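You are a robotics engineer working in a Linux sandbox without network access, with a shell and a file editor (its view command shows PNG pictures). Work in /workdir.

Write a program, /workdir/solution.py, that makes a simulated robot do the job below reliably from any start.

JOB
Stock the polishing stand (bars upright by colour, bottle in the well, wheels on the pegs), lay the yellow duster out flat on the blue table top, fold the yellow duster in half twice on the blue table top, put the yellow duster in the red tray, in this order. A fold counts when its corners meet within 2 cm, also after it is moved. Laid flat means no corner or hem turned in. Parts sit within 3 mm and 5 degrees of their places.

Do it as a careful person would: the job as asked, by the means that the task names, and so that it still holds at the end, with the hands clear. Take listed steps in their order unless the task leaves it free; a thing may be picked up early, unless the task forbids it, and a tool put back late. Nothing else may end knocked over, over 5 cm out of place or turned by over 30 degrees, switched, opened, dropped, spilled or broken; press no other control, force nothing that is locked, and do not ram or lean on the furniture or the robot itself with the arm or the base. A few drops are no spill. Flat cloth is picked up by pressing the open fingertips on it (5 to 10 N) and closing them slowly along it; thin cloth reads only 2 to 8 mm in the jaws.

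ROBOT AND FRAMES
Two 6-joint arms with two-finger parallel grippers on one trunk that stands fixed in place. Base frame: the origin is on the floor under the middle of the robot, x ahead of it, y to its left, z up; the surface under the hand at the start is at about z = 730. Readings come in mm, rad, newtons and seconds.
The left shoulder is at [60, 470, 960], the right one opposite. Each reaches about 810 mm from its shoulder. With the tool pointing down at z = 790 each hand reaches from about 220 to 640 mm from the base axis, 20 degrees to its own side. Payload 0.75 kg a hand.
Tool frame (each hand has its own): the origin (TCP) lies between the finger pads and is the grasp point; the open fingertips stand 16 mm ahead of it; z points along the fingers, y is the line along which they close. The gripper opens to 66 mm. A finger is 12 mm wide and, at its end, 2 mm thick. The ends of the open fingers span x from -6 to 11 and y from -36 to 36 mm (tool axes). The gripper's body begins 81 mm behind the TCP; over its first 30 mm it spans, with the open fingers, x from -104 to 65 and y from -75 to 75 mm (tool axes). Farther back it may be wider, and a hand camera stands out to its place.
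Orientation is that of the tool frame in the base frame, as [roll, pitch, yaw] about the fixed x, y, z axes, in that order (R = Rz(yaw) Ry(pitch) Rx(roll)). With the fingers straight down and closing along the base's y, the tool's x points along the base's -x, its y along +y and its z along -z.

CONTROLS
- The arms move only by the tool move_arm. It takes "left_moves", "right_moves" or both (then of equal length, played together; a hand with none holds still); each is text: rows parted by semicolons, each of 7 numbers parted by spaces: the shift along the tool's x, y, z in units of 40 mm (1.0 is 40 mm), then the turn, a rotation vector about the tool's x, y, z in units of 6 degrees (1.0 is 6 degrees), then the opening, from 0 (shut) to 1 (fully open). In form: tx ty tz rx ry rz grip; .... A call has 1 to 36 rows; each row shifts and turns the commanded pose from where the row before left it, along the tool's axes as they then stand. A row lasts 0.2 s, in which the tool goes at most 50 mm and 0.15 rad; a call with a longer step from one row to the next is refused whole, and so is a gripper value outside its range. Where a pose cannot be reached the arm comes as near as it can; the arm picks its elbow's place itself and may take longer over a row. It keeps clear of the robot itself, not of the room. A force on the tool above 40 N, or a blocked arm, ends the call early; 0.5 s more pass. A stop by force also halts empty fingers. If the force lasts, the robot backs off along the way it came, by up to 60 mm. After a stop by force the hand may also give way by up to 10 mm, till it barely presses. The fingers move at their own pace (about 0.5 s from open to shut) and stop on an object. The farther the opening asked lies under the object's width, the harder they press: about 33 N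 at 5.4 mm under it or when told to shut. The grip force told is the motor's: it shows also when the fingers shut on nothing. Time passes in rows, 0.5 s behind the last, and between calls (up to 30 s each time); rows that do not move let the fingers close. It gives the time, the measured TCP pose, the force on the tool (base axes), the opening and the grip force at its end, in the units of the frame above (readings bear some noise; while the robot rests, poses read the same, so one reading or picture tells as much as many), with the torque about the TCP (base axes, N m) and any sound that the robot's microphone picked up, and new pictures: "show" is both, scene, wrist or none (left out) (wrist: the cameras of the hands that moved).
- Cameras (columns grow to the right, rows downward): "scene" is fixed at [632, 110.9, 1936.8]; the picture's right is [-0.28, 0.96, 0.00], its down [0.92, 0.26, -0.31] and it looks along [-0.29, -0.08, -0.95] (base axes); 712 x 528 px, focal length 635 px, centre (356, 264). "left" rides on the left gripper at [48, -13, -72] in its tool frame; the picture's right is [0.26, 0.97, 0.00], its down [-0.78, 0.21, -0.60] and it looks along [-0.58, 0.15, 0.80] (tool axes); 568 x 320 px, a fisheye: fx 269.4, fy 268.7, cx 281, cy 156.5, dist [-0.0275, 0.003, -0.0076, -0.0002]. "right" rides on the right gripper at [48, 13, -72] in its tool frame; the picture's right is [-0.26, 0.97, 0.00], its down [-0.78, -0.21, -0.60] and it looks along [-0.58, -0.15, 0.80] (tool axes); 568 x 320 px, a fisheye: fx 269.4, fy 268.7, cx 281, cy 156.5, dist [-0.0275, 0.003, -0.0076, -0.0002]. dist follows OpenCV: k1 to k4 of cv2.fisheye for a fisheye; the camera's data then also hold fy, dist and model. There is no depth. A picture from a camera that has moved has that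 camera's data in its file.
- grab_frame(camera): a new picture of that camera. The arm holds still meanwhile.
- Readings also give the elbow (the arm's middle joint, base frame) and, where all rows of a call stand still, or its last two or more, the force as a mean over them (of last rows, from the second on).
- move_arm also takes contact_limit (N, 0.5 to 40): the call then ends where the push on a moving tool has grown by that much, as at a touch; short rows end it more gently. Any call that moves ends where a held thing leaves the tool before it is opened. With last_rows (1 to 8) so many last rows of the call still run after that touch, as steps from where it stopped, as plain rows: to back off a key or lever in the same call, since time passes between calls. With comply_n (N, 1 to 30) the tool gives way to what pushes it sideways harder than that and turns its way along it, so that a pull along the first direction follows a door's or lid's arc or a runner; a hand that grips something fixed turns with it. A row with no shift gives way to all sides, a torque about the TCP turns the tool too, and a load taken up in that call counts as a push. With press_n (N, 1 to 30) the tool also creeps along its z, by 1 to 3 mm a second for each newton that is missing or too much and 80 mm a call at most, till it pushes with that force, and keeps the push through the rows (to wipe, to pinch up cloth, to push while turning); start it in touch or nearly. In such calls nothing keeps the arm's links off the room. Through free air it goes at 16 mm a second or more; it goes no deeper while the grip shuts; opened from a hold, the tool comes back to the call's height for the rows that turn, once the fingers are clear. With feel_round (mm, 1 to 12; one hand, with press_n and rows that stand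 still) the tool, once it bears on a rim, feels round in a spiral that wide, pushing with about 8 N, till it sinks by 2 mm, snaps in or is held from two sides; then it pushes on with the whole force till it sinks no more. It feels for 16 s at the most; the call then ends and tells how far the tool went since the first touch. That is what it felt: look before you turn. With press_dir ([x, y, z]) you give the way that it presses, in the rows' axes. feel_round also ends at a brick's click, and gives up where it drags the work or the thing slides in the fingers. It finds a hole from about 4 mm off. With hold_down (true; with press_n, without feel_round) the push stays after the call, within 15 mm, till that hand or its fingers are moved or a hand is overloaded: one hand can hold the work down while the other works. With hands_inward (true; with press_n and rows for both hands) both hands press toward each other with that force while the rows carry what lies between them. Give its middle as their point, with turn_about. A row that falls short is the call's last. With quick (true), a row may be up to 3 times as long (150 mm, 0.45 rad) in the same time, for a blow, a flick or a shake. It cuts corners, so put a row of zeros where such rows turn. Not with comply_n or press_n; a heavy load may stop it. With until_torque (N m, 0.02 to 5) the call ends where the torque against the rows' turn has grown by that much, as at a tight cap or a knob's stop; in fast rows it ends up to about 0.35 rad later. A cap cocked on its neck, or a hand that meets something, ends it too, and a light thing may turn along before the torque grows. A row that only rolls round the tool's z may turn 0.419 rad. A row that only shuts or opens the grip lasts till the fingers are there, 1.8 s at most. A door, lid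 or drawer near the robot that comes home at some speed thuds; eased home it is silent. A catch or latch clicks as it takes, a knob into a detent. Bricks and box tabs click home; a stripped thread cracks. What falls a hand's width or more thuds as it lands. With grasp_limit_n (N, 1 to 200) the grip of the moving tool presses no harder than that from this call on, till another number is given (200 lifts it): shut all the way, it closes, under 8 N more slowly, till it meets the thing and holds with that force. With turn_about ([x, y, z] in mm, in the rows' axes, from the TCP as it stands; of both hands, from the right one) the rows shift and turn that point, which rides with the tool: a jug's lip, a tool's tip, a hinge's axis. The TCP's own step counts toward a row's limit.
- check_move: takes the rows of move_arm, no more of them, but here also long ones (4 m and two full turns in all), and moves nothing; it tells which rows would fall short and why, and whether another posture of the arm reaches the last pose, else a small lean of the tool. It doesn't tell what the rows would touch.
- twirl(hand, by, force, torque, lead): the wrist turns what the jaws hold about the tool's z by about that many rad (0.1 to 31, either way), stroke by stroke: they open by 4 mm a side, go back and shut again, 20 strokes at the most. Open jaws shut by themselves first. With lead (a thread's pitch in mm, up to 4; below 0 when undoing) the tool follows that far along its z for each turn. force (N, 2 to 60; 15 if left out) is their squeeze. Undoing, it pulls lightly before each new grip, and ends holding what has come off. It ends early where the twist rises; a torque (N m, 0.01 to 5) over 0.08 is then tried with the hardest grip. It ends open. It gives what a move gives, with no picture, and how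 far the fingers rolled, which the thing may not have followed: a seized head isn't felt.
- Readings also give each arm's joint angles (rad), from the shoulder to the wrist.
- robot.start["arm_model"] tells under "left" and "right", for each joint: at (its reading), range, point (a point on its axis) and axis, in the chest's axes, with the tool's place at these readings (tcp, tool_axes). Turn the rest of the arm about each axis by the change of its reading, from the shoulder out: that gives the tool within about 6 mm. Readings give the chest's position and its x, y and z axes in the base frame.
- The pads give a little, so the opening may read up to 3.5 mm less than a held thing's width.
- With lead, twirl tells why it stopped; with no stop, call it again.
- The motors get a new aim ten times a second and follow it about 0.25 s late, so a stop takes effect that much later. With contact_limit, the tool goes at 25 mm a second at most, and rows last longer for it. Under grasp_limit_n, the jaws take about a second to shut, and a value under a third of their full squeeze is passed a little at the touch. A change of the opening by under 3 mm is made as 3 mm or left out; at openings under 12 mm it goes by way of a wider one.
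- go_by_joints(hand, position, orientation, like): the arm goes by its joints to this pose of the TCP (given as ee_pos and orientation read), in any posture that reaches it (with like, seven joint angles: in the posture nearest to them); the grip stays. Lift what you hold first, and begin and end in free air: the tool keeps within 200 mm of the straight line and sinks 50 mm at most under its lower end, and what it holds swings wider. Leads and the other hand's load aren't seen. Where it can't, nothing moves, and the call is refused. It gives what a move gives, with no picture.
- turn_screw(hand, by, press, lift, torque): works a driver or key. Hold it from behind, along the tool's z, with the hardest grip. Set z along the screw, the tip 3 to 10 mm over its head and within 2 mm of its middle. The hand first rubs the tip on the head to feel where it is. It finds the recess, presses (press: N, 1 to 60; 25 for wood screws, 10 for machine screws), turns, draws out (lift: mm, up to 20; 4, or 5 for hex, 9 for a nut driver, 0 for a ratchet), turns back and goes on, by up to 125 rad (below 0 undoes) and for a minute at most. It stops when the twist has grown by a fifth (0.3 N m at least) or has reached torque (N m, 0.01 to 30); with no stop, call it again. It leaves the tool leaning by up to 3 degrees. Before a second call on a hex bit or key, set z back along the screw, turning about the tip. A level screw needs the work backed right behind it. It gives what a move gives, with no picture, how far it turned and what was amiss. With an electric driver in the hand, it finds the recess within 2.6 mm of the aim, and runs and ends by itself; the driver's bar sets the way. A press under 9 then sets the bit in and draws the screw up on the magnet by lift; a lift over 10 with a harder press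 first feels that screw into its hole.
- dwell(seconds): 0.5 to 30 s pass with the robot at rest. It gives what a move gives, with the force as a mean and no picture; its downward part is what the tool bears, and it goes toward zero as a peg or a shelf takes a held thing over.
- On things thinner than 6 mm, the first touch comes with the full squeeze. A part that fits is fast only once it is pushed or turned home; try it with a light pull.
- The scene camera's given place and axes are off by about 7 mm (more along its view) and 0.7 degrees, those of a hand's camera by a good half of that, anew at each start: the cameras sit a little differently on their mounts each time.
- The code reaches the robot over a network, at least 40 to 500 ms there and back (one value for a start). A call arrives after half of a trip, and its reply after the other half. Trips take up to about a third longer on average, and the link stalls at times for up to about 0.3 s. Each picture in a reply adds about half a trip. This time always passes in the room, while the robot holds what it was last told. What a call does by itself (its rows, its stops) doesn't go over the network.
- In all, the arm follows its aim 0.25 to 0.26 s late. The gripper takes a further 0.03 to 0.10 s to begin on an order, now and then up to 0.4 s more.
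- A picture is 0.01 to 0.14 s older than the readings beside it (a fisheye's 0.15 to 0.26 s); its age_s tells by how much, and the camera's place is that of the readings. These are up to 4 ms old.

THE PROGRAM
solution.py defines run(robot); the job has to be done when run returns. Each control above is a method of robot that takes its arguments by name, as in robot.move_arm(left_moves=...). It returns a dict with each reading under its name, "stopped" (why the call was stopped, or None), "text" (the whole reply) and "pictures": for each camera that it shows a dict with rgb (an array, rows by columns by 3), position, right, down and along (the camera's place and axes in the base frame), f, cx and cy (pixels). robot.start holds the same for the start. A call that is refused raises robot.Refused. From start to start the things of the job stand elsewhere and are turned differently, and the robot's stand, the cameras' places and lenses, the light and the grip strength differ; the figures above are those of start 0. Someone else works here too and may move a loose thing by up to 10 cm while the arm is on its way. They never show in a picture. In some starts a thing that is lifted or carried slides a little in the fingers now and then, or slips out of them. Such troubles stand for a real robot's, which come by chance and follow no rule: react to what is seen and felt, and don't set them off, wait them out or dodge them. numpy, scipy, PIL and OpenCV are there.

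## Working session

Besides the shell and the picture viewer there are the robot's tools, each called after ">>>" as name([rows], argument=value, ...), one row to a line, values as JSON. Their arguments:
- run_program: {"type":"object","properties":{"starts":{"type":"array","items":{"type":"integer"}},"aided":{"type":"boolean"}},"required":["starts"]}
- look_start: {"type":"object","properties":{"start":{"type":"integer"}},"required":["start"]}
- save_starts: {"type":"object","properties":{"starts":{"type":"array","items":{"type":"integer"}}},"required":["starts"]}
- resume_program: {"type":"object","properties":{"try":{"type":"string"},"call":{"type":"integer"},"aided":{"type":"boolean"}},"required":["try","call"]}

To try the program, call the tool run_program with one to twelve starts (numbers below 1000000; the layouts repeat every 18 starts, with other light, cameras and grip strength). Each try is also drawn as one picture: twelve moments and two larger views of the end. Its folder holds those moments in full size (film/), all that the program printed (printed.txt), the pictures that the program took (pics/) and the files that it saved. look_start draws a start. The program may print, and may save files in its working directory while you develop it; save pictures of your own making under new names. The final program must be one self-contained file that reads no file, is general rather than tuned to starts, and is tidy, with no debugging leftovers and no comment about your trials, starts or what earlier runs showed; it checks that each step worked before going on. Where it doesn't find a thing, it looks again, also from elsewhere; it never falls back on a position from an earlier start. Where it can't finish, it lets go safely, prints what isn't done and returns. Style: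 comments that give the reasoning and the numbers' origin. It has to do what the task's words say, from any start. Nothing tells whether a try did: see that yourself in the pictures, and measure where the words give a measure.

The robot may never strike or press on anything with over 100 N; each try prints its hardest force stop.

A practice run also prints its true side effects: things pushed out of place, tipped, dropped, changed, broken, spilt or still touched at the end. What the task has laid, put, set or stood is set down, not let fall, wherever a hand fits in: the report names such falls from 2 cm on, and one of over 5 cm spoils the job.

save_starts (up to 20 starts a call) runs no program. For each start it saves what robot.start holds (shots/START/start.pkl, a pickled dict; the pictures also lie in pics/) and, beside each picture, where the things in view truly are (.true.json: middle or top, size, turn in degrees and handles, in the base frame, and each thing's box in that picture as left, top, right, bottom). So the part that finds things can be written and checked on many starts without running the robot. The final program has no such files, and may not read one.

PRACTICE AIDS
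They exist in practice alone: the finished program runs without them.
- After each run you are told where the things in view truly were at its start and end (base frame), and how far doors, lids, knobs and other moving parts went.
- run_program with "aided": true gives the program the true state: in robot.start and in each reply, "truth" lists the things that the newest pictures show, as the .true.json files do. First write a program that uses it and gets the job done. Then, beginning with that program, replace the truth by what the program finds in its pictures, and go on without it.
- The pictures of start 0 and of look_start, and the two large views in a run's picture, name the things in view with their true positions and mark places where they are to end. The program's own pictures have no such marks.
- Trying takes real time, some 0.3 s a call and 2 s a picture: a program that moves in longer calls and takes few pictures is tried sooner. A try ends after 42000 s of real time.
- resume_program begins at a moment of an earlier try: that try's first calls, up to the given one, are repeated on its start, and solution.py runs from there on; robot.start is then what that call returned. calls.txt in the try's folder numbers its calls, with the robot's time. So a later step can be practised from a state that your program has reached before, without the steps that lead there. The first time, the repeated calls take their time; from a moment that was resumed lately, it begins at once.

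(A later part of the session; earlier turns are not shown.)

View /workdir/v/a.png

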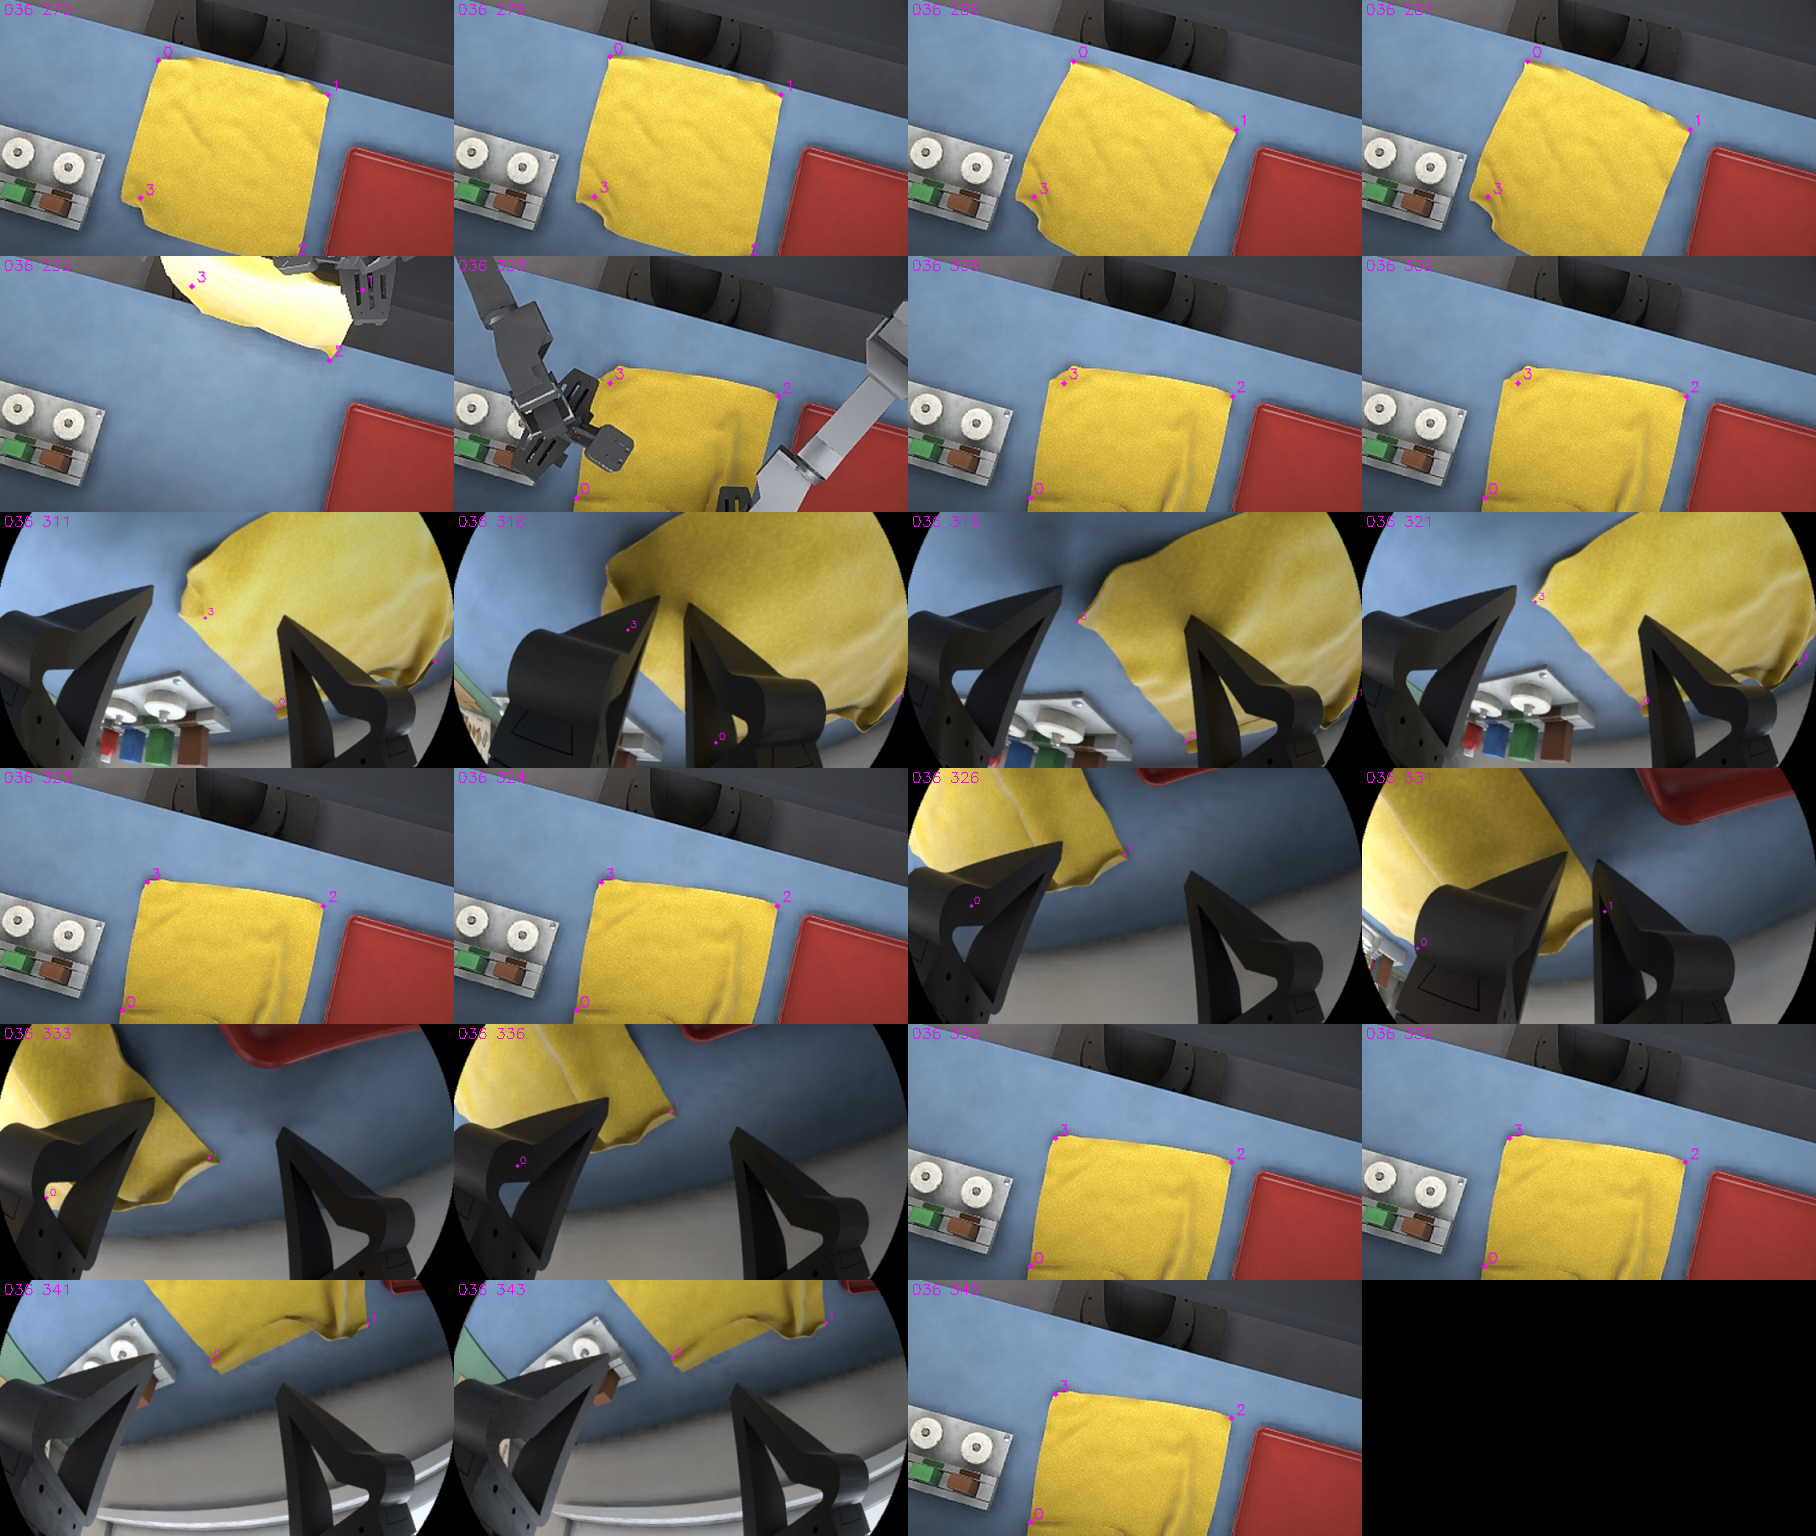

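```bash
cd /workdir
for s in 0 1 2 3 7 8 10 12; do echo "== $s"; grep -E "LOST|STOP|pinched|HEM|TIGHT" runs/030_start$s/out.txt | awk '/STOCKED/{f=1} {print}' | grep -B3 -E "LOST" | grep -vE "^--" | cut -c1-150 | sed 's/; the comman//; s/stopped in //'; done
```

```text
== 0
== 1
[220 472s 597w] CARRY TIGHT left 4.25 0.06
[220 472s 597w] CARRY TIGHT right 6.78 0.06
[221 474s 606w] STOP row 4 (right hand): the held thing left the tool; the comma
[221 474s 606w] LOST TW ['lay_back', 'hoist', 'carry_both', 'bear']
== 2
[263 622s 1073w] HEM [504.2  -4.2] [606.7 280.2] 0.01 TTTTSTS
[268 642s 1110w] pinched left [ 6.3 -3.5  2.6] [-5.3  2.2  8.1] 2.20
[273 659s 1167w] pinched right [2.9 6.8 6.4] [-4.7 -5.5  9.7] 1.60
[274 665s 1190w] LOST TTTTSTS ['sweep_out', 'hoist', 'carry_both', 'bear', 'check_hold']
== 3
== 7
== 8
[300 540s 604w] HEM [502.8  40.9] [590.4 163.3] 0.91 TW
[305 558s 633w] pinched left [ 4.3 -4.1  4.2] [-1.5  0.2  9.5] 2.50
[310 570s 668w] pinched right [4.4 6.3 6.2] [-5.7 -7.3 10.1] 0.00
[310 570s 668w] LOST TW ['pinch_both', 'pinch', 'check_hold']
[381 784s 1220w] HEM [546.2  44.1] [263.3  41.2] 0.87 TWTSTWS
[386 802s 1264w] pinched left [ 5.4 -2.2  3.5] [-1.2  2.3  8.4] 2.20
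[391 811s 1306w] pinched right [  8.7 -28.   90.5] [1.1 2.9 1.6] 0.00
[391 811s 1306w] LOST TWTSTWS ['pinch_both', 'pinch', 'check_hold']
[398 827s 1352w] HEM [554.   38.5] [291.9  18.3] 0.59 TWTSTWSS
[403 844s 1394w] pinched left [ 6.2 -0.5  4.1] [-5.5  5.8  9. ] 3.10
[408 853s 1422w] pinched right [-15.6  -8.5  71.9] [-0.7 -1.5  2.6] 0.00
[408 853s 1422w] LOST TWTSTWSS ['pinch_both', 'pinch', 'check_hold']
[415 869s 1455w] HEM [290.   18.3] [553.4  31.2] 0.96 TWTSTWSSS
[420 887s 1492w] pinched left [ 5.4 -2.3  3.9] [-0.9  0.4  8. ] 4.70
[425 896s 1524w] pinched right [-20.7  -5.1  69.9] [0.7 0.9 2.1] 0.00
[425 896s 1524w] LOST TWTSTWSSS ['pinch_both', 'pinch', 'check_hold']
== 10
[234 507s 683w] HEM [347.3 106.9] [509.2 -36.5] 0.93 TSS
[239 525s 715w] pinched right [3.7 5.2 4.1] [-5.9 -6.3  7.9] 2.50
[244 541s 766w] pinched left [ 5.6 -2.1  4.1] [-3.4  3.6  9.5] 1.40
[245 547s 784w] LOST TSS ['sweep_out', 'hoist', 'carry_both', 'bear', 'check_hold']
== 12
```

```bash
cd /workdir && wc -l src/*.py && cat src/70_duster.py
```

```text
   102 src/00_head.py
   218 src/10_arm.py
   220 src/20_vision.py
   301 src/30_world.py
   216 src/40_parts.py
    78 src/45_room.py
   320 src/50_stock.py
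   171 src/55_cloth.py
   209 src/60_hands.py
   204 src/70_duster.py
    65 src/80_fold.py
  2104 total
# ---------------------------------------------------------------- spreading the duster

X, Y = np.eye(2)
# A hem is pinched with one finger on the bare table, so that no strip is left over that could turn under.
HEM_SPAN, HEM_DEPTH, HEM_END = 32.0, 12.0, 15.0
HANG = SIDE - 24                        # of the duster below two such pinches
ANY_TURN = range(-90, 90, 18)
LONG_GRIP = 185.0
GRAB = 27.0                             # a tip that may be anything is pinched this far in
TOE = 15 * DEG                          # bows the hanging duster so that its lower corners point away from the robot


class Spreader(Pincher):

    @property
    def bed(self):
        """The middle of the duster's place: between stand and tray, as near as platform and table allow."""
        near = max(PLATFORM_X + 72, self.table.p[0] - TABLE_HALF[0] + 20)
        stand = self.stand(box_points(*STAND_BOX))[:, 1].max()
        # The right arm runs out of reach when the table stands far to the left, so keep to the stand's side.
        return np.array([near + SIDE / 2, min(stand + SIDE / 2 + 34, (stand + self.tray(TRAY)[:, 1].min()) / 2)])

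    @property
    def farthest(self):
        """How far ahead the fingertips may go, for the rails on the wall."""
        return self.table.p[0] + TABLE_HALF[0] - 46

    def duster(self, height=2.0):
        """The duster's outline in a new picture from above."""
        for _ in range(3):
            view = self.look()
            cloth = cloth_in(view, height)
            if cloth:
                self.find_tray(view)
                return cloth
        raise Lost

    def within_reach(self, middle, apart, toe):
        """Whether both hands, side by side, can hold the duster so far apart about this point."""
        columns, body = self.obstacles(), hand_points(8)
        return all(any(arm.room(pose) > 0.03 and columns.clearance(pose(body)) > 4 for pose in reaching(
            arm, middle + side * apart / 2 * np.r_[Y, 0], -side * np.pi / 2, least_lean(apart), self.rolls[arm.name] - side * toe))
            for arm, side in zip(self.arms, (1, -1)))

    def hoist(self, middle, apart, height, toe=0.0):
        """Lift what both hands hold, by way of the duster's place, till it hangs free at `middle`."""
        here, via = (tips(self.left) + tips(self.right))[:2] / 2, np.array([self.bed[0], middle[1]])
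        self.carry_both([at((2 * here + via) / 3, 0.55 * height), at((via + middle) / 2, height + 25),
                         at(middle, height + 4)], apart, toe=toe)

    def corner_pose(self, arm, corner):
        """A pinch whose ridge runs along one of the corner's hems; along the diagonal it often won't rise."""
        for leg, across in (corner.legs, corner.legs[::-1]):
            spot = corner.point + 18 * leg + 21 * across if corner.clean else corner.inside(GRAB)
            pose = self.pinch_pose(arm, spot, leg, (-10, 0, 10) if corner.clean else (-30, -15, 0, 15, 30))
            if pose:
                return pose
        return None

    def hem_grip(self, cloth, hem, exact):
        """Both hands' poses as far apart on a hem as they can get, or None.

        An `exact` grip has both corners with the ridges along the hem, and the duster beyond it.
        """
        stations = [HEM_END, hem.length - HEM_END]
        if not exact:
            stations += [station for trim in (20, 45, 70) for station in (HEM_END + trim, hem.length - HEM_END - trim)
                         if hem.length - trim > LONG_GRIP + 2 * HEM_END]
        options, grips = {}, []
        for arm, station in itertools.product(self.arms, stations):
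            at_corner = station < 30 or hem.whole and station > hem.length - 30
            spot = cloth.nearest(hem.corner.point + station * hem.way) + HEM_DEPTH * hem.inward
            turns = (-10, 0, 10) if exact else (-10, 0, 10, 80, 90, 100) if at_corner else ANY_TURN
            options[arm, station] = self.pinch_options(arm, spot, hem.way, turns, HEM_SPAN)
        for left, right in itertools.permutations(stations, 2):
            if abs(left - right) < min(LONG_GRIP, hem.length - 2 * HEM_END - 1) or exact and cross(hem.inward, hem.way) * (left - right) < 0:
                continue
            pair = self.best_pair(options[self.left, left], options[self.right, right])
            if pair:
                grips.append((pair[0] - abs(left - right) / 20 + 0.5 * (left < right), *pair[1:]))
        return min(grips, key=lambda grip: grip[0])[1:] if grips else None

    def lay_back(self, apart, y):
        """Let the duster hang from both hands and lay it on its place, from the far edge to the near one."""
        end = np.array([self.bed[0] - SIDE / 2 + 18, y])
        longest = np.hypot(HANG, max(0.0, SIDE - 2 * HEM_END - apart))
        run, toe = min(longest + 80, self.farthest - end[0]), TOE * (apart > LONG_GRIP)
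        while run > HANG and not self.within_reach(at(end + run * X, longest), apart, toe):
            run -= 5
        self.hoist(end + run * X, apart, longest, toe)
        cloth_truth(self, "sheet")
        note("run", run, apart)
        self.carry_both([at(end + (run - step) * X, height) for step, height in laying(run, HANG)], apart, 17, toe)
        cloth_truth(self, "laid")
        self.let_go(*self.arms)

    def sweep_out(self, apart):
        """Lift what both hands hold and sweep it forward, so that its lower hem trails flat on the robot's side.

        The right hand can't come down beside the stand, so it lets go half way, and the left sets the duster down.
        """
        start = self.bed - (SIDE / 2 + 10) * X
        run = min(HANG + 76, self.farthest - start[0])
        self.hoist(start, apart, np.hypot(HANG, max(0.0, SIDE - 2 * HEM_END - apart)), -TOE)
        cloth_truth(self, "sheet")
        stations = [at(start + step * X, height) for step, height in laying(run, HANG)]
        self.carry_both(stations[:4], apart, 17, -TOE)
        self.hold_still({self.right: 30.0}, 2)
        self.carry(self.left, [at((min(x, self.farthest - 65), y + apart / 2), z - TABLE_Z) for x, y, z in stations[4:]],
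                   heading_of(self.left.pose), 17)
        cloth_truth(self, "laid")
        self.let_go(*self.arms)

    def trail(self, cloth):
        """Hang the duster from one point, which untangles it, and drag it away from the robot.

        What hangs lowest is always one of its own corners, and that comes to trail on the table.
        """
        corners = sorted(cloth.corners(), key=lambda corner: -corner.chance)
        for arm in self.arms:
            poses = itertools.chain((self.corner_pose(arm, corner) for corner in corners), [self.pinch_pose(arm, cloth.middle, X, ANY_TURN)])
            pose = next(filter(None, poses), None)
            if pose:
                break
        self.pinch(arm, pose)
        if arm is self.right:       # only fetch it
            spot = self.bed - (60, 60)
            return self.carry(arm, [tips(arm) + 380 * UP, at(spot, 380), at(spot, 15)])
        start, end = self.bed - (150, 215), np.array([min(self.bed[0] + 190, self.farthest - 70), self.bed[1] + 95])
        self.carry(arm, [tips(arm) + 200 * UP, at((start + self.bed) / 2, 400), at(start, 400)])
        cloth_truth(self, "hung!")
        self.carry(arm, [at(start + part * (end - start), height)
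                         for part, height in ((0.05, 335), (0.55, 265), (0.85, 170), (1, 90), (1, 15))])
        self.let_go(arm)

    def put_down(self, arm):
        """Lower what a hand holds onto the duster's place, clear of stand and tray, and let go."""
        low, high = ((-100, -80), (100, 130)) if arm is self.left else ((-110, -130), (-60, -100))
        spot, height = np.clip(tips(arm)[:2], self.bed + low, self.bed + high), tips(arm)[2] - TABLE_Z
        try:
            if holding(arm) and height > 32:
                self.carry(arm, [at(spot, max(60, 0.7 * height)), at(spot, 15)])
        except Lost:
            pass
        self.let_go(arm)

    def release(self):
        """Put down whatever the hands hold, and take them out of the picture. The left has more reach and goes last."""
        if holding(self.left) and self.right.width < 16:
            self.let_go(self.right)
            self.park(self.right)
        for arm in sorted(self.arms, key=holding):
            if arm.width < 16:
                self.put_down(arm)
            self.park(arm)

    def spread(self, rounds=12):
        """Lay the duster out flat. Returns its outline.

        Held at a corner and at a point of its hem, the duster hangs with that corner's other hem free, and
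        so that shows whole when it is laid. Swept forward by a long hem, it shows its whole near hem.
        By that it is laid out: a pinched corner keeps its direction in the jaws, so it has to go in front.
        """
        done = ""
        for _ in range(rounds):
            try:
                cloth = self.duster()
                cloth_truth(self, "SPREAD?")
                note("RECT", cloth.frame()[2], cloth.shortfall(cloth.rectangle()), cloth.area ** .5, [(round(float(k.doubt), 1), round(float(k.chance), 1)) for k in cloth.corners() if k.doubt < 4.5],
                     [(round(h.length), h.whole) for h in cloth.hems()])
                checkpoint(self)
                if cloth.flat():
                    return cloth
                # A duster that lies double can pass for a smaller one, time after time.
                stuck = len(done.split("T")[-1]) >= (3 if cloth.area < 0.55 * SIDE ** 2 else 9)
                hem, grip, exact = self.best_grip(cloth, not done.endswith("LL")) if not stuck else (None,) * 3
                if not hem:
                    done += "T"
                    self.trail(cloth)
                else:
                    done += "L" if exact else "S" if norm(grip[0](PINCH) - grip[1](PINCH)) > LONG_GRIP - 5 else "W"
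                    note("HEM", hem.corner.point, hem.end, hem.corner.chance, done)
                    apart = self.pinch_both(*grip, HEM_SPAN) - 3
                    if done[-1] == "S":
                        self.sweep_out(apart)
                    else:
                        spare = max(0.0, SIDE - 2 * HEM_END - apart)        # of the held hem, beyond the second hand
                        on_right = norm(tips(self.right)[:2] - hem.corner.point) < hem.length / 2
                        self.lay_back(apart, self.bed[1] - spare * (0.5 if on_right else 0.2))
                note("DID", done)
            except Lost:
                note("LOST", done, [l.split(", in ")[1] for l in traceback.format_exc().split("\n") if ", in " in l][1:])
            self.release()
        raise Failed("the duster is not laid out flat")

    def best_grip(self, cloth, last):
        """The hem to take next, the hands' poses, and whether it is an exact grip, as the `last` lay needs one."""
        hems = [hem for hem in cloth.hems() if hem.whole or hem.corner.chance > 0.25]
        wholes = sorted((hem for hem in hems if hem.whole and last), key=lambda hem: -hem.inward[0])
        for hem, exact in [(hem, True) for hem in wholes] + [(hem, False) for hem in hems]:
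            grip = self.hem_grip(cloth, hem, exact)
            if grip:
                return hem, grip, exact
        return None, None, None
```

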